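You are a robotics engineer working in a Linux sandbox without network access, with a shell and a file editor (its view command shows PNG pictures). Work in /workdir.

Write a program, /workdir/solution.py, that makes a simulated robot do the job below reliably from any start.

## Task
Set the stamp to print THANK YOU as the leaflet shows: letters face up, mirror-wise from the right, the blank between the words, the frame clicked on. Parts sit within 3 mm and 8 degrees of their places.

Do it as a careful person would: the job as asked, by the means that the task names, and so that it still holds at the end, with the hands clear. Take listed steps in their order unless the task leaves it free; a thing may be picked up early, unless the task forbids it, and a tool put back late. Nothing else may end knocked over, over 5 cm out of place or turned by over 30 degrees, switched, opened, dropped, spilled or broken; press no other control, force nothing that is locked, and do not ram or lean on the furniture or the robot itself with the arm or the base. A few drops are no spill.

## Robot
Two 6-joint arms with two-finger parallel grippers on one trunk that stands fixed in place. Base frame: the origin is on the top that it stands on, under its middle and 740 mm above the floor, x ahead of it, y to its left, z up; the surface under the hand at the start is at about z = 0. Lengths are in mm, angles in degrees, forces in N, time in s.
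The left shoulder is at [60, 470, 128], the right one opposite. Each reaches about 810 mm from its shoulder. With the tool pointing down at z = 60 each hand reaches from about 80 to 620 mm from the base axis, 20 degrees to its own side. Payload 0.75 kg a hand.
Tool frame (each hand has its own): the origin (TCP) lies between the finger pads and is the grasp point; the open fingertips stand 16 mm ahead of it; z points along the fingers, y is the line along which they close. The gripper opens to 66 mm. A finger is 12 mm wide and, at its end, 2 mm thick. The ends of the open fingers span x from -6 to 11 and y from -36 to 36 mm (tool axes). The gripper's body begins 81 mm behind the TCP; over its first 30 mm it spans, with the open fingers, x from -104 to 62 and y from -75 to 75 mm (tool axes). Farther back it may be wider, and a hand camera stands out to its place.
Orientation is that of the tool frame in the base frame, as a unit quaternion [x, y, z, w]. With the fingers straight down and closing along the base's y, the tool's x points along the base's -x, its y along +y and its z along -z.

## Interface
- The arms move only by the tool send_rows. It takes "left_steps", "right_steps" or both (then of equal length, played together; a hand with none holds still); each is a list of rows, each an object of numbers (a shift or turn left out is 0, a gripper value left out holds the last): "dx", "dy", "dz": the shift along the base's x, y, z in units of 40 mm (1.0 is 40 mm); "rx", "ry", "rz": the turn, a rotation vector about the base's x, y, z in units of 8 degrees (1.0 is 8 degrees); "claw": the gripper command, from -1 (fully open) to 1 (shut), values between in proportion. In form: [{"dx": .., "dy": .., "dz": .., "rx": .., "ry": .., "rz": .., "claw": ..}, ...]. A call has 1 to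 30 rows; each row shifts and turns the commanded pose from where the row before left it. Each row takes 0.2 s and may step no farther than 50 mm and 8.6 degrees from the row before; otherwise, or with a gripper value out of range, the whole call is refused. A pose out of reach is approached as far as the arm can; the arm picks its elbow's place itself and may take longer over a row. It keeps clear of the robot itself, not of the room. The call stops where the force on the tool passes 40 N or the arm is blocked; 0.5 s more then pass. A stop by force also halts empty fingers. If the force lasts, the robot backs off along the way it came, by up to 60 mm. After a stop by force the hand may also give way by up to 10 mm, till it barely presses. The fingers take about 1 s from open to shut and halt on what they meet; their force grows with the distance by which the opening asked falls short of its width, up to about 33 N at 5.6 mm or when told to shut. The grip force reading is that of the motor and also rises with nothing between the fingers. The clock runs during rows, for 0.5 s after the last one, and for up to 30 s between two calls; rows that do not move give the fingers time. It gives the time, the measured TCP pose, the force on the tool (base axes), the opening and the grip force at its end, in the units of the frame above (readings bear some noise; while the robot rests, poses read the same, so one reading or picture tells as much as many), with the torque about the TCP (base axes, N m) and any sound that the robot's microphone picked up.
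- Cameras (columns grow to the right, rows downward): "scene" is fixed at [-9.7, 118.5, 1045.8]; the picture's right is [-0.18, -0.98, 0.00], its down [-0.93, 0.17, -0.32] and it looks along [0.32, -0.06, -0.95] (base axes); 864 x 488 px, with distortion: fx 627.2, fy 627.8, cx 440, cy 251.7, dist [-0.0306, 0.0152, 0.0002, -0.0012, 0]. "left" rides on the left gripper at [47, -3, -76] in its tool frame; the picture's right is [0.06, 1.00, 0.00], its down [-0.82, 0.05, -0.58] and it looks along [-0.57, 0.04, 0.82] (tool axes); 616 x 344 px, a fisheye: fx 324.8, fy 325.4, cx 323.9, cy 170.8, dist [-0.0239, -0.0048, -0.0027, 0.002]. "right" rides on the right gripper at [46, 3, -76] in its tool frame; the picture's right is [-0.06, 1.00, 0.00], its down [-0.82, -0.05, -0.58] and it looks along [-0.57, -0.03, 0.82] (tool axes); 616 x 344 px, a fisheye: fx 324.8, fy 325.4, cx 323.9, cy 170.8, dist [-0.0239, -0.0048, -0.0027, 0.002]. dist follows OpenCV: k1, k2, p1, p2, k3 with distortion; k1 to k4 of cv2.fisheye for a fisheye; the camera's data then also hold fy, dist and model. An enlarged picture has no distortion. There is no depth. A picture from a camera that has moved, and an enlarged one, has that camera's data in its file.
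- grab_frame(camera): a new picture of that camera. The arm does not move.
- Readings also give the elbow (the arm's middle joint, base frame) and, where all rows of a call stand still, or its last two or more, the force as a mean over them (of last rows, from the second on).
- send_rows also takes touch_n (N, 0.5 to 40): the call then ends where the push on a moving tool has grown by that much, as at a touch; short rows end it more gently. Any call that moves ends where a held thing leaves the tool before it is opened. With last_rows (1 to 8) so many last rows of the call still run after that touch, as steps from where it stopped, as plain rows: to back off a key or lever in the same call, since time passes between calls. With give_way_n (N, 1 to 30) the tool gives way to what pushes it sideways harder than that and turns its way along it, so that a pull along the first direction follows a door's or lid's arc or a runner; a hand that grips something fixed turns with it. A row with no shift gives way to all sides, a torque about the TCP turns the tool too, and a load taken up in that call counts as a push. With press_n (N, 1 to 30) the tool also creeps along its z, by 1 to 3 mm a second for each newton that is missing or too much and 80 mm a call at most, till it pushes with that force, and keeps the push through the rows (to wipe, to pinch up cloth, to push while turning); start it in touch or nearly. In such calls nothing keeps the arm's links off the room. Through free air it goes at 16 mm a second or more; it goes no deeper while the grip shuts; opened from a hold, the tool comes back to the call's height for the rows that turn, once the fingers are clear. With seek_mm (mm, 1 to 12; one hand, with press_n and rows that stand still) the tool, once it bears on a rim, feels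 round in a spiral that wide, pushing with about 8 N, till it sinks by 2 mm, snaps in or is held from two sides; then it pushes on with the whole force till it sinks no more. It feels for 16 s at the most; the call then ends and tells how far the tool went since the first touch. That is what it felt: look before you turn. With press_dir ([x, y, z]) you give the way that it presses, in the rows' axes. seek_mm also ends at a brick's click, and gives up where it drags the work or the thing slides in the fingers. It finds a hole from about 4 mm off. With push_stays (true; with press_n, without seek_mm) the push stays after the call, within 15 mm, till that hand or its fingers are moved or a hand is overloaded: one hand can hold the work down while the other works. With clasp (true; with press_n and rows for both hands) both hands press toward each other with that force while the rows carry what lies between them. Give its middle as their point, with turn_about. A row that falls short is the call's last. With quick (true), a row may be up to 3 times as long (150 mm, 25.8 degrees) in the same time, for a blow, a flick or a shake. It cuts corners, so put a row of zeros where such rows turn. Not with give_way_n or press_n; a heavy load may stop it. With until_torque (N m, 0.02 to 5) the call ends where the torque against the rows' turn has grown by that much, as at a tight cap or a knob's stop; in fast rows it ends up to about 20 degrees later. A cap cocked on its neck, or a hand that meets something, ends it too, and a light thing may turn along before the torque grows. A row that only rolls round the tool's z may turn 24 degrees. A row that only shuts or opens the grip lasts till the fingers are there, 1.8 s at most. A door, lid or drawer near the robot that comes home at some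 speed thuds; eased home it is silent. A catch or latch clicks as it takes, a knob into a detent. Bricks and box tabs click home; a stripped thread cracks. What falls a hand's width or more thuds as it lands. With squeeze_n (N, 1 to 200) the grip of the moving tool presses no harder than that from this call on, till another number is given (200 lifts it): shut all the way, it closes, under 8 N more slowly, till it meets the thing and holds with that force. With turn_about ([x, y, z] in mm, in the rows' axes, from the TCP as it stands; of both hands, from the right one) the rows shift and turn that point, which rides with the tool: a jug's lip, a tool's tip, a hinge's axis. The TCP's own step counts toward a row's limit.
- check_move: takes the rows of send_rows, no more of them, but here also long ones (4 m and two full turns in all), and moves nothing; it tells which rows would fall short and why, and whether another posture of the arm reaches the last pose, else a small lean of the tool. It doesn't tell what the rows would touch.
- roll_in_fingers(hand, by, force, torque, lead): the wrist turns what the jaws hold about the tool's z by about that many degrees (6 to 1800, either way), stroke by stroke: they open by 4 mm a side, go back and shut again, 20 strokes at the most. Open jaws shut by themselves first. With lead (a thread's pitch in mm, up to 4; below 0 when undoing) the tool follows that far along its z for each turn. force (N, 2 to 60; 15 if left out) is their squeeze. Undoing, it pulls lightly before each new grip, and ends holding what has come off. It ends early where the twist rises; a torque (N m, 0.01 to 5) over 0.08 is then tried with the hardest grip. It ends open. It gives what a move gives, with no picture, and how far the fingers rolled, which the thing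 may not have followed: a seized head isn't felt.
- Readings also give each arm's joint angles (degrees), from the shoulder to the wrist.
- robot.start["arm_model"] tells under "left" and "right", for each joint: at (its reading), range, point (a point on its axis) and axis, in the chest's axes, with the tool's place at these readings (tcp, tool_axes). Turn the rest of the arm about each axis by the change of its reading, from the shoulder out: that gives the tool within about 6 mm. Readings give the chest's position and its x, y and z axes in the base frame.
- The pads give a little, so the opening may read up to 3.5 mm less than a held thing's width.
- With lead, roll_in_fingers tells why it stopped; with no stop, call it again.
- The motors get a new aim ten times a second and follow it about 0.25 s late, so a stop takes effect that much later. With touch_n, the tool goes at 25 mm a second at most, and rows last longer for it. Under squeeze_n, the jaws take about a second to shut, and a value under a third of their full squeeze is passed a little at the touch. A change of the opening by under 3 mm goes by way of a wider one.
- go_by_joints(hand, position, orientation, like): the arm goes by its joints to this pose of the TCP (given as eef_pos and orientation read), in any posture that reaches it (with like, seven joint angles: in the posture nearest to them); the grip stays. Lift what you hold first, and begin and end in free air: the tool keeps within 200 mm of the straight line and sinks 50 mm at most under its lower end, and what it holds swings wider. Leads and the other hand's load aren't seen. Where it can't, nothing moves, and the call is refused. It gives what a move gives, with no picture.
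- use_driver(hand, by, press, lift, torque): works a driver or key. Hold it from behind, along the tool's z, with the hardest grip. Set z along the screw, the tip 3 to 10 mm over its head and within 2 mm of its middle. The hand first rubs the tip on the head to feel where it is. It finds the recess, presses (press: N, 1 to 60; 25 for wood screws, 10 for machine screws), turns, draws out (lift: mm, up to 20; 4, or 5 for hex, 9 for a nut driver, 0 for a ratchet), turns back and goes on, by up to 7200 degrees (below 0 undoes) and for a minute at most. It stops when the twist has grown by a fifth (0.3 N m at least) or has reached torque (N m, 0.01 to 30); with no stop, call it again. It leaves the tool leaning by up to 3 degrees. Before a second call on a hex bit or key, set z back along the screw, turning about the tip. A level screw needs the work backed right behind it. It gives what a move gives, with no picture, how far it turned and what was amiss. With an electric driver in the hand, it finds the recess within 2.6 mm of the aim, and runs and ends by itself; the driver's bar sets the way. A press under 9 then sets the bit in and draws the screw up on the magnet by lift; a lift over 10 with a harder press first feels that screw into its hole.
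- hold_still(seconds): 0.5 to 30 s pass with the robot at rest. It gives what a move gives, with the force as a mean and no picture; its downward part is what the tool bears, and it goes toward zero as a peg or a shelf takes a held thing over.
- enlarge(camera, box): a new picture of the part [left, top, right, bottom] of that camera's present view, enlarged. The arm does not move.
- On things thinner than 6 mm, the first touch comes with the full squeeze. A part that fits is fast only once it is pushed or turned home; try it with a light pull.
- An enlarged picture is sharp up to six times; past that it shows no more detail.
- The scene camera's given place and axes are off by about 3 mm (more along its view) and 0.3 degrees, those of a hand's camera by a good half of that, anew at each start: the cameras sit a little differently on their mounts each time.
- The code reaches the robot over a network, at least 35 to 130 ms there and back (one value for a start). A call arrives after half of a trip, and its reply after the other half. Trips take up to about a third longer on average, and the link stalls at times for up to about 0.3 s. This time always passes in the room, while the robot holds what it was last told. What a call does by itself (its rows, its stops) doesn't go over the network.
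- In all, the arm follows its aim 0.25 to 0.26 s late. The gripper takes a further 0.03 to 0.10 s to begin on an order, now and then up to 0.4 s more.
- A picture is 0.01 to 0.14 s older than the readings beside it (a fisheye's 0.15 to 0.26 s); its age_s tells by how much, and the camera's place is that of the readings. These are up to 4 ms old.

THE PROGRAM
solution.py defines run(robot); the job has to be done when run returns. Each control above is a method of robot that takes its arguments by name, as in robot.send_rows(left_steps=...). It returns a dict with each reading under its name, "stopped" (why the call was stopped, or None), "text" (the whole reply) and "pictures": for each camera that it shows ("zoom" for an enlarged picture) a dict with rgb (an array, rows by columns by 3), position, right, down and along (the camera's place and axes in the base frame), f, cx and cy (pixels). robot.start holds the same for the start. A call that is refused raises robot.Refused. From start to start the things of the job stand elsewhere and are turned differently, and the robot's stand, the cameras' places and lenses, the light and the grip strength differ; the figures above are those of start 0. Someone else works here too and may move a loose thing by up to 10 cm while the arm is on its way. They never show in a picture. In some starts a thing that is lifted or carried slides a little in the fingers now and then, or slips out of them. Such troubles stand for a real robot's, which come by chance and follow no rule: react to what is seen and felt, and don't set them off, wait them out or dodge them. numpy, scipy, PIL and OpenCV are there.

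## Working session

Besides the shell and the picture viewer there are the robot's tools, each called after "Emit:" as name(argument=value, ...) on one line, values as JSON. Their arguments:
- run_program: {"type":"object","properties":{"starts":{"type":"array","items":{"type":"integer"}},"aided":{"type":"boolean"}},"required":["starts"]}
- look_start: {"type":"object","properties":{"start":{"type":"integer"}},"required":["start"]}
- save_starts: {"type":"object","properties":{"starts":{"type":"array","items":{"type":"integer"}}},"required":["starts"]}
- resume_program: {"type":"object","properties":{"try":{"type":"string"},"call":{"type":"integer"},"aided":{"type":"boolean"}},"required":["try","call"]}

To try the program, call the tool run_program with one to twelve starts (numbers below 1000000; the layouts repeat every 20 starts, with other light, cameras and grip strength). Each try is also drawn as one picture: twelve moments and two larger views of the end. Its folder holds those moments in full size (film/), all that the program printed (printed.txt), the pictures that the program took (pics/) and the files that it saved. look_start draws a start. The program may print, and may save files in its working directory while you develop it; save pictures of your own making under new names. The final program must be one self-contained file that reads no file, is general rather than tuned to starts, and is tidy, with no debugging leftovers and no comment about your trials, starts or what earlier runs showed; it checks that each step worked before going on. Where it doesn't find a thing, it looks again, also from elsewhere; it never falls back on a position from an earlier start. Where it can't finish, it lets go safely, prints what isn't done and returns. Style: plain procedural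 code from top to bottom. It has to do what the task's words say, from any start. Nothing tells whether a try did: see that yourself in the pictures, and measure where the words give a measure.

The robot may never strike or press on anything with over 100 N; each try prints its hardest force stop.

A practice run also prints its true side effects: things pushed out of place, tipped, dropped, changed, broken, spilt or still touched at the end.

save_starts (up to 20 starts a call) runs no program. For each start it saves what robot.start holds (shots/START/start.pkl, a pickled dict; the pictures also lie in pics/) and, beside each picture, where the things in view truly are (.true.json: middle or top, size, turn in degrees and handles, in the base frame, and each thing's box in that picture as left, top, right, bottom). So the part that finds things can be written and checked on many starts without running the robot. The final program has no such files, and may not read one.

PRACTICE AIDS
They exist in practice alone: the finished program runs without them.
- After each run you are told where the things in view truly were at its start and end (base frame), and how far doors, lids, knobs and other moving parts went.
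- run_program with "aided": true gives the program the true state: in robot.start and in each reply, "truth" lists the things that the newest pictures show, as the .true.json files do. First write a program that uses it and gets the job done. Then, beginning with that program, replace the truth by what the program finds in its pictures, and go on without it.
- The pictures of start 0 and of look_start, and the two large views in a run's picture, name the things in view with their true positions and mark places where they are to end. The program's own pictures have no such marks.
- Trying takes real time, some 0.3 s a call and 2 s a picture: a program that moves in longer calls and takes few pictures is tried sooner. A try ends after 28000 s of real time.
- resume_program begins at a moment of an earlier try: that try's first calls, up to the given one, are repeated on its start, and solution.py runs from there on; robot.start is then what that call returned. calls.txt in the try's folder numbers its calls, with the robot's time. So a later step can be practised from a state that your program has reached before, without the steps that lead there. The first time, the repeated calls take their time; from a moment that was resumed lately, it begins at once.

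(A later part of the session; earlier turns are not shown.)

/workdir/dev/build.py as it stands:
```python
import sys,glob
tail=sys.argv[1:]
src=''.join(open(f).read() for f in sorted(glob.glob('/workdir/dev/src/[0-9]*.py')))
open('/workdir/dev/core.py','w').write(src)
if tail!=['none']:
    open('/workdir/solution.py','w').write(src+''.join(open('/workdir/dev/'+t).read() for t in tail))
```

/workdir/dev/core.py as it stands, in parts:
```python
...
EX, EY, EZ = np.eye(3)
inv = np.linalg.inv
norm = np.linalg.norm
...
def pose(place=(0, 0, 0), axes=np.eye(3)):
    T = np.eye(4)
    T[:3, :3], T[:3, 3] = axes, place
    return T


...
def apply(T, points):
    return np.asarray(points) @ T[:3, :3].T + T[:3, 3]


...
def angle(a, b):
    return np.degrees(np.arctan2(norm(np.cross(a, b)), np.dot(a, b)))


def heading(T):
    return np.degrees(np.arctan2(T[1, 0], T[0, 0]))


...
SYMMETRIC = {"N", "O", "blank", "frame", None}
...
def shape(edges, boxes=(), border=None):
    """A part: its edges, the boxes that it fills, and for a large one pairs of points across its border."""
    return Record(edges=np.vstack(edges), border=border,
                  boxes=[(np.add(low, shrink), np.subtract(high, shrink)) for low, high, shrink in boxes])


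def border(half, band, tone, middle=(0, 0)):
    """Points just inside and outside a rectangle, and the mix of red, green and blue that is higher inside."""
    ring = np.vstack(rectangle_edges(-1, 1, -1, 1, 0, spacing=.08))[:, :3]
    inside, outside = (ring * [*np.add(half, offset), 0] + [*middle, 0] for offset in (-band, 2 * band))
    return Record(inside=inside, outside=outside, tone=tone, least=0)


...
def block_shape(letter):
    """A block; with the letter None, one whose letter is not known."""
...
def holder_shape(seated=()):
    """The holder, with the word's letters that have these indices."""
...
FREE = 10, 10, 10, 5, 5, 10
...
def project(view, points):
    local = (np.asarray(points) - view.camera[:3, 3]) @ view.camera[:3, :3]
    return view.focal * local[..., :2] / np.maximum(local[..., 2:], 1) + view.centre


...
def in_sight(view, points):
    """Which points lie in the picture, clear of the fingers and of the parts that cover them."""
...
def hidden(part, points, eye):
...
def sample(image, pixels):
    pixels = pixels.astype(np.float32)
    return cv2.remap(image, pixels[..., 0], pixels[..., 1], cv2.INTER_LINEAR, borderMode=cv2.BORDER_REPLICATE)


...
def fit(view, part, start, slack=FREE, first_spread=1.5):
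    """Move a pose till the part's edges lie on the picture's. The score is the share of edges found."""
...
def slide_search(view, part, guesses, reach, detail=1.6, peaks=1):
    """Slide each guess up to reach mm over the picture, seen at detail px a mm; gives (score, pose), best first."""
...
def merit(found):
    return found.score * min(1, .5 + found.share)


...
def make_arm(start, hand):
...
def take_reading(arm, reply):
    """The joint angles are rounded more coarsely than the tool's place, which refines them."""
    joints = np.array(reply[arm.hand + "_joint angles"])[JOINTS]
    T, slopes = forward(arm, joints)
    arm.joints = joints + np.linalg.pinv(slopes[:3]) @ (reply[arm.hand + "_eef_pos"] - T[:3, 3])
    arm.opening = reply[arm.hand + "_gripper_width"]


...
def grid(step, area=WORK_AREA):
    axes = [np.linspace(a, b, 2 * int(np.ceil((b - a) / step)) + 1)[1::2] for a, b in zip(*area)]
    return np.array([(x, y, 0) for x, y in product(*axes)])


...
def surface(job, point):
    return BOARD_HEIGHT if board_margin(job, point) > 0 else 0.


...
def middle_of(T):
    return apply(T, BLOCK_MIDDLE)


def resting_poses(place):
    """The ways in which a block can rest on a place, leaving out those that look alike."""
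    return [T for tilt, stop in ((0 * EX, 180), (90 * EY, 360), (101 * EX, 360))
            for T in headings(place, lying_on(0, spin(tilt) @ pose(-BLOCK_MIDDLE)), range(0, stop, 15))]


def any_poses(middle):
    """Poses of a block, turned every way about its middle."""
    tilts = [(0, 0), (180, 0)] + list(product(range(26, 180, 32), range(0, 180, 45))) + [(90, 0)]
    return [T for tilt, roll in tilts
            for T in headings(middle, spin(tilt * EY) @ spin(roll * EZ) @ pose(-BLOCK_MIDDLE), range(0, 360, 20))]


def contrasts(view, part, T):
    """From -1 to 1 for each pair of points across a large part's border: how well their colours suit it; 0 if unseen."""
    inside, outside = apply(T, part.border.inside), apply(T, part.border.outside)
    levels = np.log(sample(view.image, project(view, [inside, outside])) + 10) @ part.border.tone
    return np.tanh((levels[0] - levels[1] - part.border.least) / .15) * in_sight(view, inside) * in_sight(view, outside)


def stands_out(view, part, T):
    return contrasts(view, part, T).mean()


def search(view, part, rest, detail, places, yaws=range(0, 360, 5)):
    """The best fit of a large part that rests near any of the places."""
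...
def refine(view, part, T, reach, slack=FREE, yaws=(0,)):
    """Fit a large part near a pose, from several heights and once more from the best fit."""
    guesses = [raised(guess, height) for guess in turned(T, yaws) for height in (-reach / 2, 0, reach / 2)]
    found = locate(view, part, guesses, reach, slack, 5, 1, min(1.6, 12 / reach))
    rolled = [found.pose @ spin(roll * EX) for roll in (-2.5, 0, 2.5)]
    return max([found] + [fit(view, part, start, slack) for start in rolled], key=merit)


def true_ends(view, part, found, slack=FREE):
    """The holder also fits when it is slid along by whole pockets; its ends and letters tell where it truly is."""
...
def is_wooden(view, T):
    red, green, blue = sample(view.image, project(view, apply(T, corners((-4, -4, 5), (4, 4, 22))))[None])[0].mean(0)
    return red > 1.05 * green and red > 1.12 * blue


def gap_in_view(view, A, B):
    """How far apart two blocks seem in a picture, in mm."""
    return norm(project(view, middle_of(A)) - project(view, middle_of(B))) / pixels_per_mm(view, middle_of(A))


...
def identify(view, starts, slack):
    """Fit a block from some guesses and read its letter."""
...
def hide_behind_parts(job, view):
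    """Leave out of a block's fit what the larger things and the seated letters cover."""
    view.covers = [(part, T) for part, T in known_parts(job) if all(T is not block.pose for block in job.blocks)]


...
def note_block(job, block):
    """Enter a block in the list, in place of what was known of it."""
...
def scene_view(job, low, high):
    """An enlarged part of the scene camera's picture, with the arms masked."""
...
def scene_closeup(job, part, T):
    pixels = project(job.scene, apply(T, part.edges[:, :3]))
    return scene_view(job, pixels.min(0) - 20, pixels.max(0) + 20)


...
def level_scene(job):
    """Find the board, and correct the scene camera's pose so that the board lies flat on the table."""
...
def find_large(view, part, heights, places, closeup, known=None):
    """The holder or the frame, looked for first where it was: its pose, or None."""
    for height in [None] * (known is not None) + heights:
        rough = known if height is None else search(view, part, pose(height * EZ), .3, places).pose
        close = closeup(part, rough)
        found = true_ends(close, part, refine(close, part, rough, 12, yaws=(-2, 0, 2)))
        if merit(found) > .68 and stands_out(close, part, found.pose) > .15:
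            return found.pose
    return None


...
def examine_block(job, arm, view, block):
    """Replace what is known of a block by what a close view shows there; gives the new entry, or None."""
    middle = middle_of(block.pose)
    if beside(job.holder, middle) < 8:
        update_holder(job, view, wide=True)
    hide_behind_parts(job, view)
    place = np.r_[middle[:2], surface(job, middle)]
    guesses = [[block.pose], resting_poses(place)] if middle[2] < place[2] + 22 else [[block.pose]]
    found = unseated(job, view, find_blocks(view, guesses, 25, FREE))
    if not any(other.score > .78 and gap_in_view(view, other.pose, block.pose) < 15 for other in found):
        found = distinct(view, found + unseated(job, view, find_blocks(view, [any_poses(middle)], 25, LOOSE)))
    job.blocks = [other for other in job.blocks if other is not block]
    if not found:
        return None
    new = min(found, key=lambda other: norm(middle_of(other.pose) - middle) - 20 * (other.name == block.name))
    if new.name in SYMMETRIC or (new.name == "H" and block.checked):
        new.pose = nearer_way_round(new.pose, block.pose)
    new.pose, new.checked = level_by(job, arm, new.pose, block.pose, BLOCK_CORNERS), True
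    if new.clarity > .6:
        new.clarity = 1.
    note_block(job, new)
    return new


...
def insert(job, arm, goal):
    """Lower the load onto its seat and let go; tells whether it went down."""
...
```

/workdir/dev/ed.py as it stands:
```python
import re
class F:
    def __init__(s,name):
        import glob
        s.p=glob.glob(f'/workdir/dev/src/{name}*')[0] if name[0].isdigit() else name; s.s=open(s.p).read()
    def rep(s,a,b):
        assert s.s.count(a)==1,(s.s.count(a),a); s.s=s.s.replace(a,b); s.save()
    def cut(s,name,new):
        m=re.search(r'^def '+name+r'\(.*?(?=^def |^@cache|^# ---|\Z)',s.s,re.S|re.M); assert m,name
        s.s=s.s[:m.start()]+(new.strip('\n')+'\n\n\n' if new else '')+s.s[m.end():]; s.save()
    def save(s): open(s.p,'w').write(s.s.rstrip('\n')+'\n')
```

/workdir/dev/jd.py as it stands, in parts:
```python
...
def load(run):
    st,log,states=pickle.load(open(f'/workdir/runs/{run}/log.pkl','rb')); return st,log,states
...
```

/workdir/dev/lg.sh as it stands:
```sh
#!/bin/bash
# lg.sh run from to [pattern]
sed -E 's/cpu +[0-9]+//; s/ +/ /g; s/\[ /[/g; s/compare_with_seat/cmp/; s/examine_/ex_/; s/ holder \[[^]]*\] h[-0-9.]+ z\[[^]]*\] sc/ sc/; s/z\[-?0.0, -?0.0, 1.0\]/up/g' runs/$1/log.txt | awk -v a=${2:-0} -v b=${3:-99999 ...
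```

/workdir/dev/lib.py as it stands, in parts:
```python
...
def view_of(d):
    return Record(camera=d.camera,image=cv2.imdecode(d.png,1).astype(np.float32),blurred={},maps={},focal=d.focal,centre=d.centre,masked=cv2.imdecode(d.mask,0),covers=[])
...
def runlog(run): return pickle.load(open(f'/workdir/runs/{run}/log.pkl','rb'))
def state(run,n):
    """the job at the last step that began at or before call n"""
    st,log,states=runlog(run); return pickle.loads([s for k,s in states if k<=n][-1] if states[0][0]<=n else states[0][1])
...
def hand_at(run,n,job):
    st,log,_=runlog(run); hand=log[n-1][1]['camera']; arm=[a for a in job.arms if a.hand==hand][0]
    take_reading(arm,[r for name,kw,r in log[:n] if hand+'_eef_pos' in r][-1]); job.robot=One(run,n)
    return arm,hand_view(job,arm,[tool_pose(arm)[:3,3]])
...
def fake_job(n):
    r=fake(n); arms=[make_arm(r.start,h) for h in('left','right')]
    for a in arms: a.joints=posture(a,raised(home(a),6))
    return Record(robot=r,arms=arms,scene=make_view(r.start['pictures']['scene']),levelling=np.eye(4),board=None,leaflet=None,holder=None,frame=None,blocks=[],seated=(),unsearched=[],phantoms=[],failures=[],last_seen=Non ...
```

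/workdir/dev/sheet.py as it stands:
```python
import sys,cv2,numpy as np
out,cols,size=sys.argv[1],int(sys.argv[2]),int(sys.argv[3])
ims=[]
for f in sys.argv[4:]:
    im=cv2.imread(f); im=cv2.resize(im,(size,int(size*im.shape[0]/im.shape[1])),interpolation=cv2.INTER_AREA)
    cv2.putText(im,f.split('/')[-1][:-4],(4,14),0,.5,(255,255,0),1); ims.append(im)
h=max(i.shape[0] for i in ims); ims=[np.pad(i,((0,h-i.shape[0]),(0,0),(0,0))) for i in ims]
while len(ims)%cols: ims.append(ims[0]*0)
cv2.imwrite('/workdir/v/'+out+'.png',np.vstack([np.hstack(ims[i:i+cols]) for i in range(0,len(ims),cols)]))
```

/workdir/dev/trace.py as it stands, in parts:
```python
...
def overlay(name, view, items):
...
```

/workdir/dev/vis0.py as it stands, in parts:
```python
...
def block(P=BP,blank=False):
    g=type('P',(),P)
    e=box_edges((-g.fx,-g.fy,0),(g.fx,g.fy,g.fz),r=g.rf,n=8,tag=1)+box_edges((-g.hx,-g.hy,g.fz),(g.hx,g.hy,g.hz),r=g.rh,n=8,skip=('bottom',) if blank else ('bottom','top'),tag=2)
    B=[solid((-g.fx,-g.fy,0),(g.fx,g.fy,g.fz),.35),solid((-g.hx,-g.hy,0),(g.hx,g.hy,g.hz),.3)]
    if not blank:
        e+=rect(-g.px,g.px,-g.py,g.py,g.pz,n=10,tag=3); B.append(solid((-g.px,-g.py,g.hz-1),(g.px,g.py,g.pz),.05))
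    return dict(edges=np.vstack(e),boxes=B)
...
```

```bash
cd /workdir; python - <<'EOF'
import pickle,numpy as np
for run in ('012_start20','012_start25','012_start26','012_start23','012_start27'):
  st,log,_=pickle.load(open(f'/workdir/runs/{run}/log.pkl','rb')); out=[]
  for n,(a,kw,r) in enumerate(log,1):
    if a=='send_rows':
        h='left' if 'left_steps' in kw else 'right'
        if kw[h+'_steps'][0].get('claw')==1: out.append(f"{n}:{r[h+'_gripper_width']}/{r[h+'_grip_force']:.0f}")
  print(run,' '.join(out[:26]))
EOF
```

```text
012_start20 31:20.0/33 38:19.6/33 45:20.0/32 52:13.6/33 70:13.6/33 82:13.6/33 113:19.6/33 121:19.6/33 131:19.6/33 139:19.6/33 146:13.2/33 155:20.0/33 162:20.0/33 170:20.0/34 177:13.6/33 195:13.6/33 206:20.0/33 214:20.0/33 220:20.0/33 227:20.0/33 233:19.6/33 243:19.6/33 250:20.0/34 257:20.0/33 267:13.6/34 279:20.0/33
012_start25 28:19.2/33 35:13.6/32 75:13.6/33 88:13.6/33 127:13.6/33 175:13.6/33 221:13.6/33 244:13.6/33 283:13.6/33 327:13.6/33 370:13.6/33 403:13.6/33 436:13.6/32 483:13.6/33 518:13.6/33
012_start26 28:13.7/33 51:19.8/33 60:19.8/33 67:19.8/33 75:19.8/33 82:19.8/33 90:19.8/33 97:19.8/33 105:19.8/32 113:13.0/33 123:13.7/34 149:19.8/33 156:19.4/33 163:13.7/32 185:19.8/33 191:19.8/33 198:19.8/33 205:13.7/33 228:19.8/33 235:13.7/33 289:19.8/33 296:19.8/33 302:19.8/33 309:19.8/33 315:19.8/33 322:19.8/33
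012_start23 31:13.9/28 67:13.9/28 78:13.9/28 105:13.9/28 128:13.9/29 148:13.9/27 162:13.9/28 209:13.9/28 234:13.9/28 341:12.9/28 352:13.9/28 368:13.9/28 389:38.9/27
012_start27 29:14.0/23 59:14.0/23 77:14.0/23 94:14.0/23 112:14.0/23 183:13.5/22
```

```bash
cd /workdir; for s in 20 25 26 23 27; do echo start $s $(grep -o "mount .*" runs/012_start$s/log.txt | tr -s ' '); python - <<EOF
import re
g=None;hand=None;out=[]
for l in open('runs/012_start$s/log.txt'):
    if '= plan_move' in l: hand=l.split('plan_move')[1].split()[0][0]
    m=re.search(r'grasp True.*held \[(.*?)\]',l)
    if m: g=[float(x) for x in m[1].split()]
    m=re.search(r'compare_with_seat W.*held \[(.*?)\]',l)
    if m and g:
        h=[float(x) for x in m[1].split()]; out.append(f"{hand} z{g[2]:.1f}>{h[2]:.1f} x{h[0]-g[0]:+.1f}"); g=None
print('  ',' | '.join(out))
EOF
done; ls runs/012_start20/*.jpg | head -12
```

```text
start 20 mount [ 47.4 -1.7 -77.2] mount [ 48. 2.3 -79.4]
   r z0.9>-4.1 x+3.0 | r z0.7>-4.0 x+1.6 | r z0.1>-4.3 x+0.4 | r z-0.9>-4.9 x+1.1 | r z0.1>-4.2 x+1.7
start 25 mount [ 45. -2.2 -75. ] mount [ 45.6 1.3 -78.5]
   r z-0.5>-4.3 x-0.1 | r z0.3>-3.6 x+0.0 | r z-0.6>-5.1 x-2.4 | l z-0.8>2.1 x+0.5 | l z-0.2>0.6 x-2.0 | r z0.8>-3.8 x-0.5 | r z-0.4>-4.6 x-1.6 | l z0.0>-1.1 x-1.8 | l z-0.0>0.3 x-1.1 | l z-0.8>-0.7 x-1.8 | l z0.1>-0.5 x-0.4 | l z1.1>0.5 x-1.3 | l z0.5>-0.1 x-0.6
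start 26 mount [ 46.6 -3.4 -80.5] mount [ 46. 1.5 -79.9]
   r z0.9>-4.5 x-0.6 | r z0.4>-4.3 x+1.2 | r z0.5>-4.5 x+0.7 | l z0.4>-2.8 x-0.6 | r z0.5>-4.4 x-0.3
start 23 mount [ 47. -1.4 -75.8] mount [ 48.1 1.8 -75.7]
   r z0.4>2.7 x+1.0 | l z-0.9>-1.2 x+0.6 | r z0.1>-1.5 x+2.6 | l z-1.6>-2.4 x+0.1 | l z-0.8>-1.3 x+1.1 | l z0.4>-1.3 x+1.4 | l z0.4>0.3 x+0.7 | l z0.5>0.3 x+0.9 | r z0.0>-0.5 x+2.6 | r z-1.6>-1.4 x+0.3 | r z-0.7>-2.7 x-2.1
start 27 mount [ 45.9 -3. -76.9] mount [ 46.4 2.8 -75. ]
   r z-0.7>-2.4 x-1.9 | l z0.2>-2.1 x-0.5 | r z-0.5>-1.9 x+0.2 | l z-0.6>-2.3 x-1.7 | r z-1.0>-2.2 x-0.8
runs/012_start20/o023_calib.jpg
runs/012_start20/o027_calib.jpg
runs/012_start20/o029_exam.jpg
runs/012_start20/o036_exam.jpg
runs/012_start20/o043_exam.jpg
runs/012_start20/o050_exam.jpg
runs/012_start20/o055_cmp.jpg
runs/012_start20/o058_cmp.jpg
runs/012_start20/o060_cmp.jpg
runs/012_start20/o064_conf.jpg
runs/012_start20/o068_exam.jpg
runs/012_start20/o075_setdown.jpg
```

```bash
cd /workdir; python - <<'EOF'
import sys; sys.path.insert(0,'dev')
from ed import F
f=F('40')
f.rep('''    arm.mount = inv(forward''','''    arm.mount = arm.given_mount = inv(forward''')
f.rep("view.camera @ inv(arm.mount), arm.joints)","view.camera @ inv(arm.given_mount), arm.joints)")
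EOF
dev/lg.sh 012_start25 0 999 'MISHAP|insert|confirm|move_on' | cut -c1-120 | head -50;  dev/lg.sh 012_start25 36 50 | cut -c1-170
```

```text
[24 66.2s ] move_on T [320.6 -367.6 0. ] h68.5 up cl1.00 sc1.02
[30 78.6s ] move_on T [322.3 -364.4 -1.2] h69.2 up cl1.00 sc1.00
[68 136.1s ] = insert True
[69 136.1s ] = confirm_seat [0. -0.5 0.3 0.1 0. -0.1] seated (0,) sc [0.8, 0.81, 0.92]
[69 136.1s ] move_on H [374.8 105.9 9. ] h101.5 up cl1.00 sc1.03
[81 171.7s ] move_on H [147.2 69.3 0. ] h-120.0 up cl1.00 sc1.06
[122 237.0s ] = insert True
[123 237.0s ] = confirm_seat [-0.8 -0. 1.1 -0. 0.6 -0.2] seated (0, 1) sc [0.7, 0.7, 0.8]
[123 237.0s ] move_on A [419.2 -377.3 0. ] h14.2 up cl1.00 sc1.02
[168 294.7s ] = insert True
[169 294.7s ] = confirm_seat [-0.6 0.4 0.9 0.2 0.6 -0.1] seated (0, 1, 2) sc [0.74, 0.74, 0.83]
[169 294.7s ] move_on N [288.5 176.7 9. ] h146.9 up cl1.00 sc1.07
[211 351.4s ] = insert False
[217 364.8s ] move_on N [353.9 242.7 9. ] h0.0 up cl1.00 sc1.07
[237 394.8s ] = insert True
[238 394.8s ] = confirm_seat [0.4 -0.4 0.1 0.1 -0.2 -0. ] seated (0, 1, 2, 3) sc [0.8, 0.8, 0.98]
[238 394.8s ] move_on K [215.3 -201.6 9. ] h105.5 up cl1.00 sc1.03
[278 457.2s ] = insert True
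[279 457.2s ] = confirm_seat [0. -0.5 0.1 0.1 0.1 -0.4] seated (0, 1, 2, 3, 4) sc [0.77, 0.77, 0.87]
[279 457.2s ] move_on blank [143.3 -19.8 0. ] h20.4 up cl0.70 sc0.85
[318 515.2s ] = insert True
[319 515.2s ] = confirm_seat [0.2 0.1 -0.1 -0.4 -1.1 -0.3] seated (0, 1, 2, 3, 4, 5) sc [0.73, 0.74, 0.87]
[319 515.2s ] move_on Y [444.8 127.9 9. ] h144.3 up cl1.00 sc1.06
[365 586.2s ] = insert True
[366 586.2s ] = confirm_seat [0.3 -0.2 -0.4 -0.3 -0.4 -0. ] seated (0, 1, 2, 3, 4, 5, 6) sc [0.72, 0.72, 0.92]
[366 586.2s ] move_on O [219.7 128.7 9. ] h-143.0 up cl1.00 sc1.06
[378 606.1s ] MISHAP the holder is not where it was
[399 659.0s ] move_on O [422.8 173.3 9. ] h180.0 up cl1.00 sc1.04
[411 677.3s ] MISHAP the holder is not where it was
[432 728.2s ] move_on O [422.8 173.3 9. ] h180.0 up cl1.00 sc1.07
[458 764.3s ] MISHAP the holder is not where it was
[479 819.5s ] move_on O [422.8 173.3 9. ] h180.0 up cl1.00 sc1.08
[493 841.1s ] MISHAP the holder is not where it was
[514 896.7s ] move_on O [422.8 173.3 9. ] h180.0 up cl1.00 sc1.07
[530 919.9s ] MISHAP the holder is not where it was
[37 102.0s ] = approach [-0.5 -1.1 -0.5]
[38 102.0s ] = cmp W err [-4.2 -2.2 35.4 -0.6 -0.3 0.2] held [0.1 -0.1 -4.3 -0.2 0.3 0. ] sc [0.93, 0.86, 0.86]
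[39 104.6s ] = approach [-0.7 0.7 -0.5]
[40 104.6s ] = cmp err [-0.3 -1.6 12.2 -0.2 -0. 0.2] held [0.2 -0.1 -4.6 -0.1 0.1 0. ] sc [0.91, 0.85, 0.85]
[42 108.0s ] = approach [0.2 -0.1 -0.8]
[43 108.0s ] = cmp err [0.7 -1.3 11.9 0.1 -0.1 0.3] held [0.1 -0.1 -4.6 -0.2 0. -0.1] sc [0.92, 0.85, 0.85]
[45 111.3s ] = approach [0.3 -0.4 -0.1]
[46 111.3s ] = cmp err [0.6 -1.5 12.7 0.2 -0.3 0.4] held [0.2 -0.1 -4.5 -0.2 0.1 -0. ] sc [0.91, 0.84, 0.84]
[48 114.6s ] = approach [0.3 -0.7 -0.4]
[49 114.6s ] = cmp err [0.8 -2.4 12.6 -0.4 -0.1 0.4] held [0.1 -0.1 -4.5 -0.2 0.1 -0.2] sc [0.91, 0.84, 0.84]
```

```bash
cd /workdir; dev/lg.sh 012_start25 374 378 | cut -c1-150; dev/lg.sh 012_start25 407 411 | cut -c1-150; dev/lg.sh 012_start23 0 999 'MISHAP|= insert|move_on|inspect|check_l|press|survey_again' | cut -c1-100|tail -32; python dev/sheet.py a 4 380 runs/012_start25/o{378,411}_mishap.jpg $(ls runs/012_start23/*mishap.jpg | sed -n 2p) $(ls runs/012_start27/*mishap.jpg | head -1)
```

```text
[374 601.9s ] = cmp err [1.6 -0.4 15.8 -0.1 -0.2 0.2] held [-0.8 0.2 0.1 -0.2 0.5 -0.2] sc [0.87, 0.72, 0.72]
[375 604.3s ] = approach [0.4 0.3 0.5]
[376 604.3s ] = cmp err [0.7 0.4 15.7 -0.4 1.3 0.1] held [-1.5 0.4 0.4 -0.7 -0.6 -0.3] sc [0.85, 0.73, 0.73]
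[378 606.1s ] MISHAP the holder is not where it was
[378 606.1s ] recover 
[407 673.1s ] = cmp err [2.4 -0.8 16.9 -0.1 -0.9 0.5] held [-0.2 0.2 -0.7 -0.4 0.6 -0.2] sc [0.88, 0.72, 0.72]
[408 675.5s ] = approach [-0.5 0. 0.4]
[409 675.5s ] = cmp err [0.4 -0.5 17.3 0.1 0.8 0.2] held [-0.4 0.2 -0.6 -0.4 0.1 -0.2] sc [0.89, 0.74, 0.74]
[411 677.3s ] MISHAP the holder is not where it was
[411 677.3s ] recover 
[270 515.6s ] inspect None [379.2 320.8 12.6] h-57.3 z[-0.83, -0.53, -0.19] cl0.00 sc0.74
[272 518.3s ] inspect None [343.9 298.2 12.6] h122.2 z[0.83, 0.52, -0.19] cl0.00 sc0.74
[274 525.9s ] inspect None [198.7 -214.9 12.6] h-92.8 z[-0.98, 0.05, -0.19] cl0.00 sc0.79
[278 536.5s ] move_on O [195.2 -214.6 15. ] h-92.0 z[-0.98, 0.03, -0.18] cl1.00 sc0.92
[281 554.5s ] move_on None [194.3 -215.2 12.4] h-92.9 z[-0.98, 0.05, -0.18] cl0.00 sc0.80
[283 558.8s ] inspect E [283.3 -292.8 9. ] h-83.1 up cl1.00 sc0.73
[285 564.6s ] inspect L [346.1 -242.5 9. ] h94.0 up cl1.00 sc1.05
[287 566.5s ] inspect S [277.3 227.1 9. ] h-99.1 up cl1.00 sc1.04
[291 576.4s ] inspect U [228.2 -132.5 9. ] h-125.6 up cl1.00 sc1.05
[297 586.2s ] inspect E [286.1 -297.9 9. ] h-83.3 up cl1.00 sc1.06
[299 592.5s ] inspect L [350.5 -246.2 9. ] h93.9 up cl1.00 sc0.91
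[305 600.0s ] inspect None [442.3 212.3 21.6] h64.1 z[0.88, -0.43, -0.19] cl0.00 sc0.75
[307 609.7s ] inspect None [389.3 238.4 21.6] h63.9 z[0.88, -0.43, -0.19] cl0.00 sc0.72
[309 612.6s ] inspect S [277.7 227.9 9. ] h-98.1 up cl1.00 sc0.96
[314 624.7s ] MISHAP stopped in row 7 (right hand): the arm was blocked (upper arm on something outs
[332 628.0s ] inspect None [198.7 -215. 12.6] h-92.9 z[-0.98, 0.05, -0.19] cl0.00 sc0.78
[334 665.8s ] move_on O [194.5 -213.8 14.9] h-91.7 z[-0.98, 0.03, -0.17] cl1.00 sc0.91
[337 681.6s ] move_on None [194.9 -214.4 12.5] h-92.7 z[-0.99, 0.04, -0.15] cl0.00 sc0.81
[346 701.4s ] move_on None [147.2 -173.3 0. ] h-120.0 up cl0.00 sc0.79
[348 708.8s ] move_on O [155.7 -175.5 0.7] h-122.9 z[-0.01, 0.01, 1.0] cl1.00 sc1.02
[362 733.3s ] = insert True
[363 733.3s ] move_on U [228.2 -132.5 9. ] h-125.7 up cl1.00 sc1.05
[379 761.7s ] = insert True
[380 761.7s ] check_letters 
[384 766.5s ] = check_letters (0, 1, 2, 3, 4, 5, 6, 7, 8)
[384 766.5s ] move_on frame [389.1 -32.2 24.5] h-89.3 z[-0.01, -0.01, 1.0] cl0.00 sc0.00
[414 819.7s ] = insert True
[415 819.7s ] press_frame 
[417 822.3s ] MISHAP the holder is not where it was
[424 831.2s ] survey_again 
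[440 876.8s ] MISHAP stopped in row 7 (right hand): the arm was blocked (upper arm on something outs
[447 879.8s ] survey_again 
```

View /workdir/v/a.png

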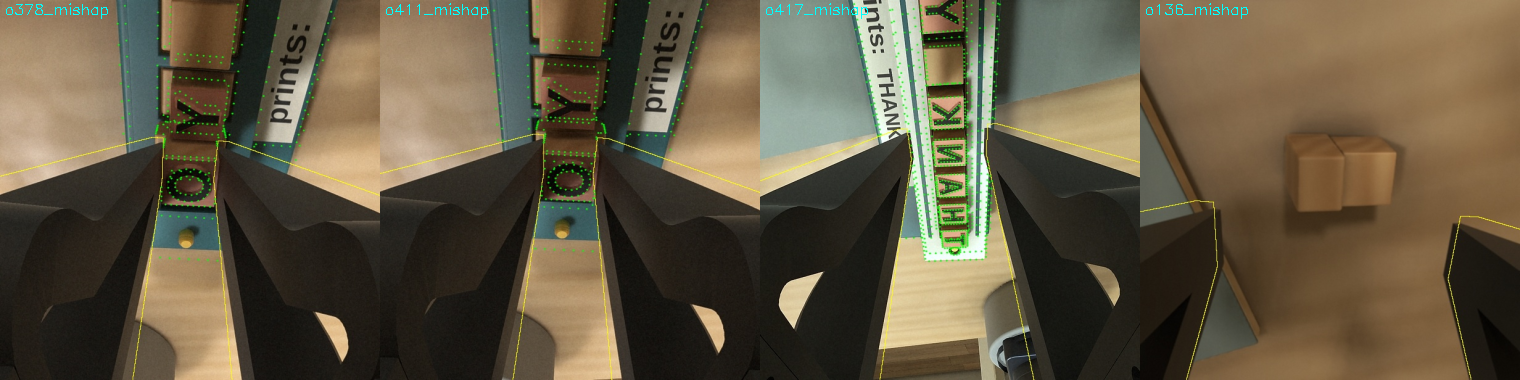

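```bash
cd /workdir/dev; export OMP_NUM_THREADS=1 OPENBLAS_NUM_THREADS=1; python build.py none; cat > j1.py <<'EOF'
from lib import *
import core
np.set_printoptions(precision=1,suppress=True,linewidth=200)
job=fake_job('012_start21'); level_scene(job); print(job.board[:3,3])
whole=scene_view(job,(0,0),job.scene.masked.shape[::-1]); part=holder_shape()
r=search(whole,part,pose(33*EZ),.3,grid(110)); print('rough',r.pose[:3,3],heading(r.pose),r.score,stands_out(whole,part,r.pose))
close=scene_closeup(job,part,r.pose); f=refine(close,part,r.pose,12,yaws=(-2,0,2)); g=true_ends(close,part,f)
for x in (f,g): print(x.pose[:3,3],heading(x.pose),x.pose[:3,2]*57,x.score,x.share,stands_out(close,part,x.pose))
overlay('/workdir/v/s0',close,[(part,g.pose)])
run='012_start27'; job=state(run,135); arm,v=hand_at(run,136,job); b=[b for b in job.blocks if b.name=='blank'][0]
print(middle_of(b.pose),b.pose[:3,2],b.clarity,b.score)
hide_behind_parts(job,v); m=middle_of(b.pose); place=np.r_[m[:2],surface(job,m)]
for G in (resting_poses(place),any_poses(m)):
    H=slide_search(v,block_shape(None),G,25,1.1,2); print([(round(s,2),middle_of(T),is_wooden(v,T)) for s,T in H[:3]])
    x=identify(v,[T for s,T in H[:5]],FREE); print(x.name,x.score,middle_of(x.pose),x.pose[:3,2])
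overlay('/workdir/v/s1',v,[(block_shape(x.name),x.pose)])
EOF
python j1.py; python sheet.py a 2 620 ../v/s0.jpg ../v/s1.jpg; cd ..; dev/lg.sh 012_start27 130 200 'MISHAP|move_on|inspect|ex_block|grasp|set_' | cut -c1-140
```

```text
[336.6 -24.7   9. ]
rough [184.8  42.9  33. ] 15.285070536425868 0.7652926013722182 -0.2161110627109484
[188.1  40.5  31.5] 21.354011573060287 [-3.7  0.2 56.9] 0.8768830174025665 1.0 -0.1798716664347982
[188.1  40.5  31.5] 21.354011573060287 [-3.7  0.2 56.9] 0.8768830174025665 1.0 -0.1798716664347982
[130 263.1s ] = ex_block None bias [3. -0.3 0.4 -4.7 -1.9 2.1]
[130 263.1s ] inspect None [406.7 313. 12.6] h158.3 z[0.36, 0.91, -0.19] cl0.00 sc0.73
[132 271.0s ] = ex_block blank [409.8 310.5 11.5] h157.8 z[0.37, 0.91, -0.2] cl1.00 sc0.71 bias [2.8 -0.7 0.7 -4.6 -1.9 0.9]
[132 271.0s ] move_on blank [409.8 310.5 11.5] h157.8 z[0.37, 0.91, -0.2] cl1.00 sc0.71
[134 295.2s ] = ex_block blank [415.1 321. -2.8] h157.5 z[-0.01, -0.01, 1.0] cl1.00 sc0.69 bias [2.8 -1. 0.5 -4.5 -1.7 1. ]
[134 295.2s ] move_on blank [415.1 321. -2.8] h157.5 z[-0.01, -0.01, 1.0] cl1.00 sc0.69
[136 302.2s ] = ex_block None bias [2.8 -1. 0.5 -4.5 -1.7 1. ]
[136 302.2s ] MISHAP the blank is not where it was
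[151 307.7s ] inspect None [406.6 313. 12.6] h158.1 z[0.37, 0.91, -0.19] cl0.00 sc0.73
[153 346.8s ] = ex_block blank [409. 311.3 12.6] h156.9 z[0.38, 0.9, -0.21] cl1.00 sc0.69 bias [2.8 -1.2 0.8 -5.2 -1.8 1.1]
[153 346.8s ] move_on blank [409. 311.3 12.6] h156.9 z[0.38, 0.9, -0.21] cl1.00 sc0.69
[156 371.6s ] = ex_block None bias [2.8 -1.2 0.8 -5.2 -1.8 1.1]
[156 371.6s ] MISHAP the blank is not where it was
[171 377.9s ] inspect None [517.9 121.9 0. ] h87.6 up cl0.00 sc0.74
[173 415.3s ] = ex_block None bias [2.8 -1.2 0.8 -5.2 -1.8 1.1]
[173 415.3s ] inspect None [406.7 313. 12.6] h158.2 z[0.36, 0.91, -0.19] cl0.00 sc0.74
[175 421.6s ] = ex_block blank [407.9 312.1 12.7] h157.2 z[0.38, 0.91, -0.19] cl1.00 sc0.72 bias [2.8 -1.3 0.9 -5.3 -1.8 0.8]
[175 421.6s ] move_on blank [407.9 312.1 12.7] h157.2 z[0.38, 0.91, -0.19] cl1.00 sc0.72
[177 442.4s ] = ex_block None [409.9 314.1 11.9] h156.6 z[0.39, 0.9, -0.19] cl0.00 sc0.70 bias [2.9 -1.3 0.8 -5.2 -1.5 0.8]
[177 442.4s ] inspect None [188.3 228.7 12.6] h-119.7 z[-0.85, 0.49, -0.19] cl0.00 sc0.82
[179 449.9s ] = ex_block U [192.8 231.8 13.5] h58.8 z[-0.84, 0.51, -0.18] cl1.00 sc0.81 bias [3. -1.2 0.9 -5. -1.9 0.5]
[179 449.9s ] move_on None [409.9 314.1 11.9] h156.6 z[0.39, 0.9, -0.19] cl0.00 sc0.70
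[181 461.7s ] = ex_block None [411. 313.4 12.8] h155.8 z[0.4, 0.89, -0.21] cl0.00 sc0.77 bias [3.1 -1.4 1.1 -5.6 -2.2 0.6]
[183 469.3s ] = grasp True open 13.5 held [-0.7 0. 0.9 -0. 0. -0.1]
[183 469.3s ] set_down [171.5 121.1 12.6] h150.0 z[0.49, 0.85, -0.19]
[188 478.7s ] move_on None [171.5 121.1 12.6] h150.0 z[0.49, 0.85, -0.19] cl0.00 sc0.77
[190 484.4s ] = ex_block None [180.5 146.8 10.3] h150.6 z[-0.47, -0.84, -0.27] cl0.00 sc0.71 bias [3.1 -1.4 1.1 -5.6 -2.2 0.6]
[190 484.4s ] move_on None [180.5 146.8 10.3] h150.6 z[-0.47, -0.84, -0.27] cl0.00 sc0.71
[193 501.5s ] = ex_block None [178. 122. 20.7] h149.5 z[0.5, 0.85, -0.18] cl0.00 sc0.70 bias [3.1 -1.4 1.1 -5.6 -2.2 0.6]
[193 501.5s ] move_on None [178. 122. 20.7] h149.5 z[0.5, 0.85, -0.18] cl0.00 sc0.70
[195 512.6s ] = ex_block None [171.7 130.5 12.1] h150.9 z[0.47, 0.85, -0.23] cl0.00 sc0.78 bias [3.2 -1.5 1.3 -6.4 -2.8 0.5]
[195 512.6s ] move_on None [171.7 130.5 12.1] h150.9 z[0.47, 0.85, -0.23] cl0.00 sc0.78
[198 522.1s ] = ex_block None bias [3.2 -1.5 1.3 -6.4 -2.8 0.5]
[198 522.1s ] MISHAP the block is not where it wasTraceback (most recent call last):
  File "/workdir/dev/j1.py", line 10, in <module>
    run='012_start27'; job=state(run,135); arm,v=hand_at(run,136,job); b=[b for b in job.blocks if b.name=='blank'][0]
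                                                 ~~~~~~~^^^^^^^^^^^^^
  File "/workdir/dev/lib.py", line 51, in hand_at
    return arm,hand_view(job,arm,[tool_pose(arm)[:3,3]])
               ~~~~~~~~~^^^^^^^^^^^^^^^^^^^^^^^^^^^^^^^^
  File "/workdir/dev/core.py", line 775, in hand_view
    arm.joints = inverse(arm, view.camera @ inv(arm.given_mount), arm.joints)
                                                ^^^^^^^^^^^^^^^
AttributeError: 'types.SimpleNamespace' object has no attribute 'given_mount'
```

View /workdir/v/a.png

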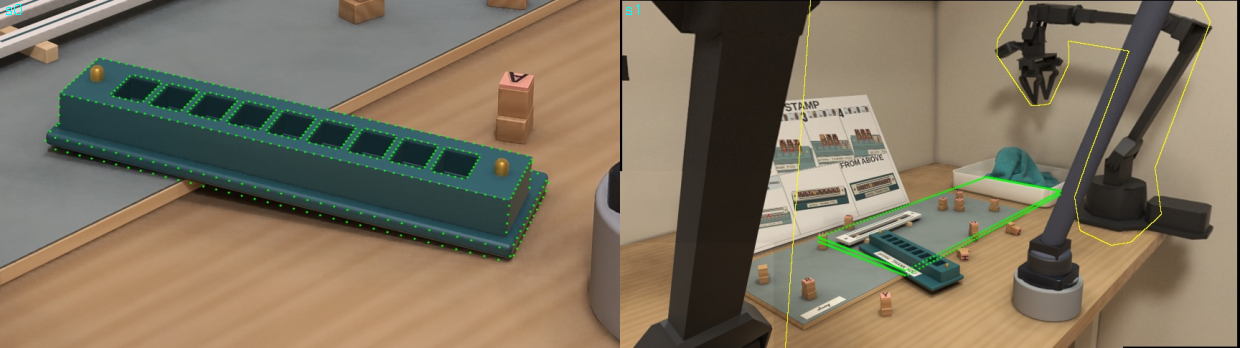

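```bash
cd /workdir/dev; export OMP_NUM_THREADS=1 OPENBLAS_NUM_THREADS=1; python - <<'EOF'
import sys; sys.path.insert(0,'.')
from ed import F
f=F('50')
f.cut('contrasts','''
def contrasts(view, part, T):
    """From -1 to 1 for each pair of points across a large part's border: how well their colours suit it; 0 if unseen."""
    inside, outside = apply(T, part.border.inside), apply(T, part.border.outside)
    levels = np.log(sample(view.image, project(view, [inside, outside])) + 10) @ part.border.tone
    seen, eye = in_sight(view, inside) & in_sight(view, outside), apply(inv(T), view.camera[:3, 3])
    seen &= ~hidden(part, part.border.inside, eye) & ~hidden(part, part.border.outside, eye)
    return np.tanh((levels[0] - levels[1] - part.border.least) / .15) * seen
''')
f.rep("if merit(found) > .68 and stands_out(close, part, found.pose) > .15:","if merit(found) > max(.68, .8 - .5 * stands_out(close, part, found.pose)):")
f=F('70')
f.rep('''    job.blocks = [other for other in job.blocks if other is not block]
    if not found:
        return None
''','''    if not found:
        job.blocks = [other for other in job.blocks if other is not block]
        return None
''')
f.rep('''    if new.name in SYMMETRIC or (new.name == "H" and block.checked):''','''    if new.name in SYMMETRIC or (new.name == "H" and new.pose[2, 2] < .9):''')
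f.rep('''    note_block(job, new)
    return new''','''    note_block(job, new)
    job.blocks = [other for other in job.blocks if other is not block]
    return new''')
f=F('/workdir/dev/lib.py')
f.rep('''    take_reading(arm,[r for''','''    if not hasattr(arm,'given_mount'): arm.given_mount=make_arm(st,hand).mount
    take_reading(arm,[r for''')
EOF
python build.py none; cat > j1.py <<'EOF'
from lib import *
np.set_printoptions(precision=1,suppress=True,linewidth=200)
run='012_start27'
for i,n in enumerate((132,134,136,156,177,181,190,198)):
    job=state(run,n-1); arm,v=hand_at(run,n,job); m=np.array([412,316,10.]) if n<185 else np.array([178,130,10.])
    hide_behind_parts(job,v); place=np.r_[m[:2],surface(job,m)]; out=[]
    H=slide_search(v,block_shape(None),resting_poses(place),25,1.1,2)
    F=sorted([fit(v,block_shape('blank'),T,FREE,2) for s,T in H[:12]],key=lambda f:-f.score)
    seen=[]
    for f in F:
        if all(angle(f.pose[:3,2],o.pose[:3,2])>30 for o in seen): seen.append(f)
    print(n,' | '.join(f"s{f.score:.2f} e{f.evidence:.0f} {middle_of(f.pose).round()} {f.pose[:3,2]}" for f in seen))
    overlay('/tmp/o',v,[(block_shape('blank'),F[0].pose)]); im=cv2.imread('/tmp/o.jpg'); c=np.clip(project(v,middle_of(F[0].pose)).astype(int),130,486)
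    cv2.imwrite(f'/workdir/v/s{i}.jpg',im[c[1]-130:c[1]+130,c[0]-130:c[0]+130])
EOF
python j1.py; python sheet.py a 4 380 ../v/s[0-7].jpg
```

```text
132 s0.72 e33 [415. 323.   9.] [ 0.4  0.9 -0.2] | s0.37 e-2 [397. 326.  10.] [-0.  -1.  -0.2] | s0.28 e-11 [397. 330.  14.] [0. 0. 1.]
134 s0.64 e21 [415. 322.  10.] [-0. -0.  1.] | s0.62 e18 [416. 325.  11.] [ 0.4  0.9 -0.2] | s0.52 e10 [416. 325.   7.] [-0.4 -0.9 -0.2] | s0.31 e-7 [411. 325.   9.] [ 0.9 -0.4  0. ]
136 s0.60 e21 [417. 324.  14.] [ 0.4  0.9 -0.2] | s0.30 e-8 [418. 323.   8.] [-0.2 -1.  -0.1] | s0.23 e-15 [424. 329.  12.] [-1.   0.3 -0.2]
156 s0.64 e19 [418. 327.  13.] [ 0.4  0.9 -0.2] | s0.60 e16 [416. 324.  12.] [-0. -0.  1.] | s0.51 e9 [417. 325.  12.] [-0.4 -0.9 -0.2]
177 s0.69 e16 [416. 328.  11.] [ 0.4  0.9 -0.2] | s0.57 e15 [414. 323.   8.] [ 0.  -0.1  1. ] | s0.53 e10 [416. 327.  14.] [-0.4 -0.9 -0.1]
181 s0.67 e22 [415. 324.  10.] [ 0.4  0.9 -0.2] | s0.57 e15 [413. 319.   8.] [-0. -0.  1.] | s0.54 e11 [415. 323.  13.] [-0.4 -0.9 -0.1]
190 s0.67 e24 [175. 139.   9.] [ 0.5  0.9 -0.2] | s0.58 e13 [174. 136.   4.] [-0.5 -0.9 -0.2] | s0.38 e-1 [184. 152.   9.] [-0. -0.  1.] | s0.31 e-7 [181. 140.   6.] [-0.9  0.5 -0. ]
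198 s0.55 e11 [183. 154.  13.] [-0.5 -0.8 -0.2] | s0.49 e8 [178. 146.   9.] [ 0.5  0.8 -0.2] | s0.45 e4 [179. 148.  11.] [ 0. -0.  1.] | s0.34 e-5 [187. 152.  11.] [-0.9  0.5 -0. ] | s0.29 e-9 [163.  49.   9.] [ 0.3 -0.9 -0.2]
```

View /workdir/v/a.png

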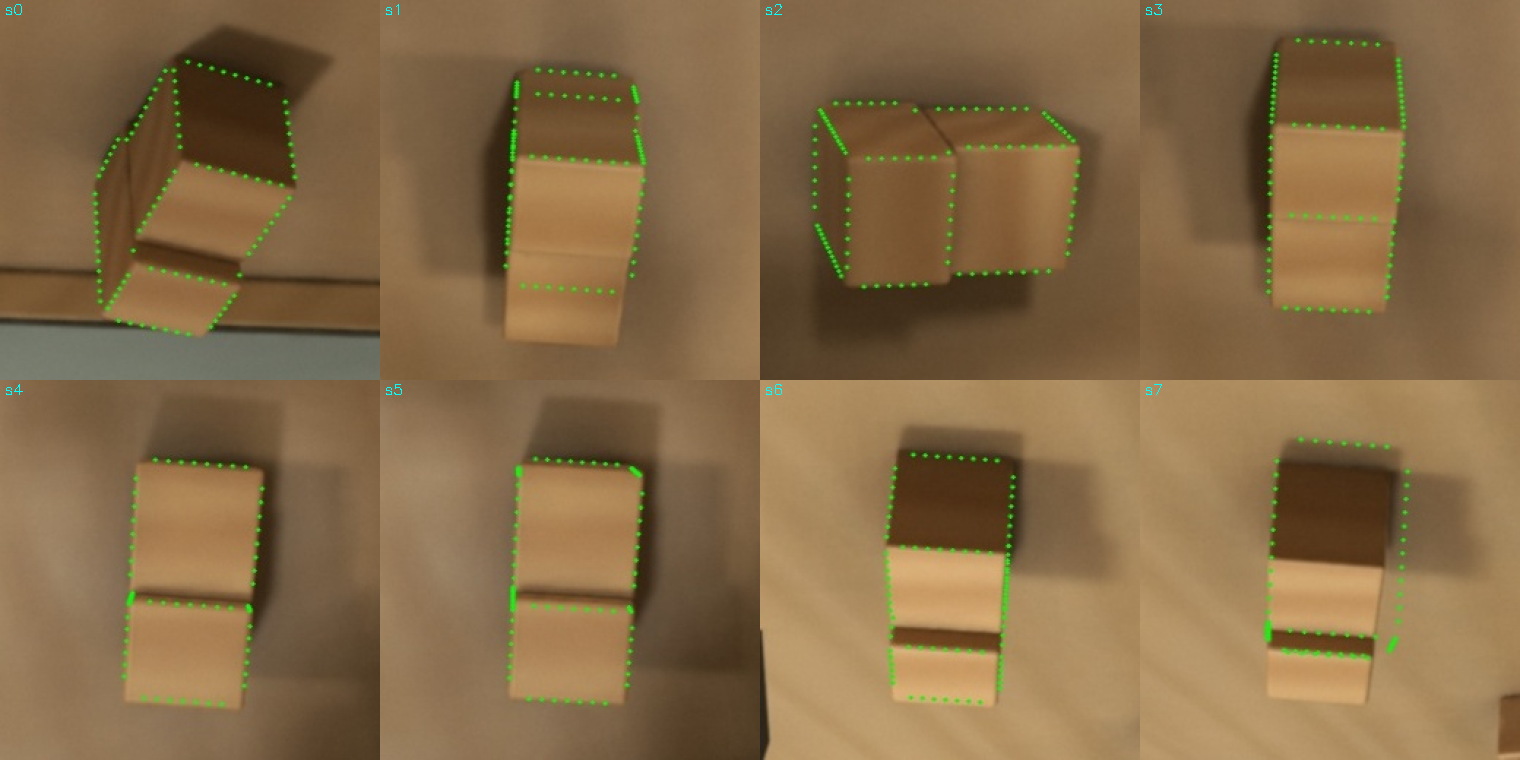

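```bash
cd /workdir/dev; export OMP_NUM_THREADS=1 OPENBLAS_NUM_THREADS=1; cat > j2.py <<'EOF'
"""collect close views of lying or blank blocks with their true pose (by vote over views) -> close.pkl"""
from lib import *
import re,os
out=[]
for run in sys.argv[1:]:
    st,log,states=runlog(run); groups={}
    for f in sorted(glob.glob(f'/workdir/runs/{run}/o*_exam.jpg')):
        n=int(os.path.basename(f)[1:4]); job=state(run,n-1); arm,v=hand_at(run,n,job); tr={}
        for name,kw,r in log[:n]:
            for t in r.get('truth') or []: tr[t['name']]=t
        B=[t for t in tr.values() if 'block' in t['name'] and in_sight(v,np.array([t['centre']]))[0]]
        if not B: continue
        t=min(B,key=lambda t:norm(project(v,t['centre'])-v.masked.shape[0]/2))
        if not(t['tilt']>10 or 'blank' in t['name']) and n%4: continue
        key=(t['name'],tuple(t['centre']))
        if len(groups.get(key,[]))>=5: continue
        m=np.array(t['centre']); place=np.r_[m[:2],surface(job,m)]; hide_behind_parts(job,v)
        H=slide_search(v,block_shape(None),resting_poses(place),20,1.1,2); part=block_shape('blank' if 'blank' in t['name'] else None)
        F=sorted([fit(v,part,T,FREE,2) for s,T in H[:14]],key=lambda f:-f.score)
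        F=[f for f in F if abs(angle(f.pose[:3,2],EZ)-t['tilt'])<7 and norm(middle_of(f.pose)-m)<16]
        groups.setdefault(key,[]).append((n,F,[T for s,T in H[:14]],place,t))
    for key,G in groups.items():
        allf=[f for g in G for f in g[1][:3]]
        if not allf: continue
        z=max(allf,key=lambda f:sum(max([o.score for o in g[1] if angle(o.pose[:3,2],f.pose[:3,2])<20],default=.3) for g in G)).pose
        for n,F,H,place,t in G:
            job=state(run,n-1); arm,v=hand_at(run,n,job)
            out.append(dict(run=run,n=n,name='blank' if 'blank' in t['name'] else t['name'][7].upper(),T=z,place=place,tilt=t['tilt'],png=log[n-1][2]['pictures']['zoom']['rgb'],camera=v.camera,focal=v.focal,centre=v.centre,mask=cv2.imencode('.png',v.masked)[1]))
pickle.dump(out,open(f'close_{sys.argv[1]}.pkl','wb')); print(len(out))
EOF
python j2.py 012_start27 012_start23 012_start26 012_start20 & python j2.py 012_start25 010_start0 010_start3 010_start1; wait
cat > j3.py <<'EOF'
from lib import *
import core
np.set_printoptions(precision=2,suppress=True,linewidth=220)
D=[Record(**d) for f in sorted(glob.glob('/workdir/dev/close_*.pkl')) for d in pickle.load(open(f,'rb'))]
def right(T,d): return angle(T[:3,2],d.T[:3,2])<15 and min(angle(T[:3,0],s*d.T[:3,0]) for s in(1,-1))<15 and norm(middle_of(T)-middle_of(d.T))<13
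def evaluate(score=lambda v,part,f:f.score,show=False):
    R=[]
    for d in D:
        v=view_of(d); part=core.block_shape('blank' if d.name=='blank' else None)
        H=core.slide_search(v,core.block_shape(None),resting_poses(d.place),20,1.1,2)
        F=[core.fit(v,part,T,FREE,2) for s,T in H[:12]]; S=[score(v,part,f) for f in F]
        R.append((max([s for s,f in zip(S,F) if right(f.pose,d)],default=0),max([s for s,f in zip(S,F) if not right(f.pose,d) and gap_in_view(v,f.pose,d.T)<15],default=0)))
    R=np.array(R); gap=R[:,0]-R[:,1]; k=np.argsort(gap)[:7]
    print(len(R),'true pct',np.percentile(R[:,0],(2,10,50)),'false pct',np.percentile(R[:,1],(50,90,100)),'gap pct',np.percentile(gap,(10,25,50)),' '.join(f"{D[i].run[9:]}/{D[i].n}{D[i].name[0]}:{R[i,0]:.2f}-{R[i,1]:.2f}" for i in k))
if __name__=='__main__': evaluate()
EOF
time python j3.py
```

```text
44
56
100 true pct [0.5  0.66 0.81] false pct [0.55 0.63 0.74] gap pct [0.05 0.19 0.27] 27/193b:0.00-0.51 27/215b:0.53-0.61 27/198b:0.50-0.55 3/311H:0.68-0.70 27/134b:0.63-0.64 3/100O:0.66-0.65 23/58O:0.71-0.69
real	0m19.325s
user	0m19.169s
sys	0m0.144s
```

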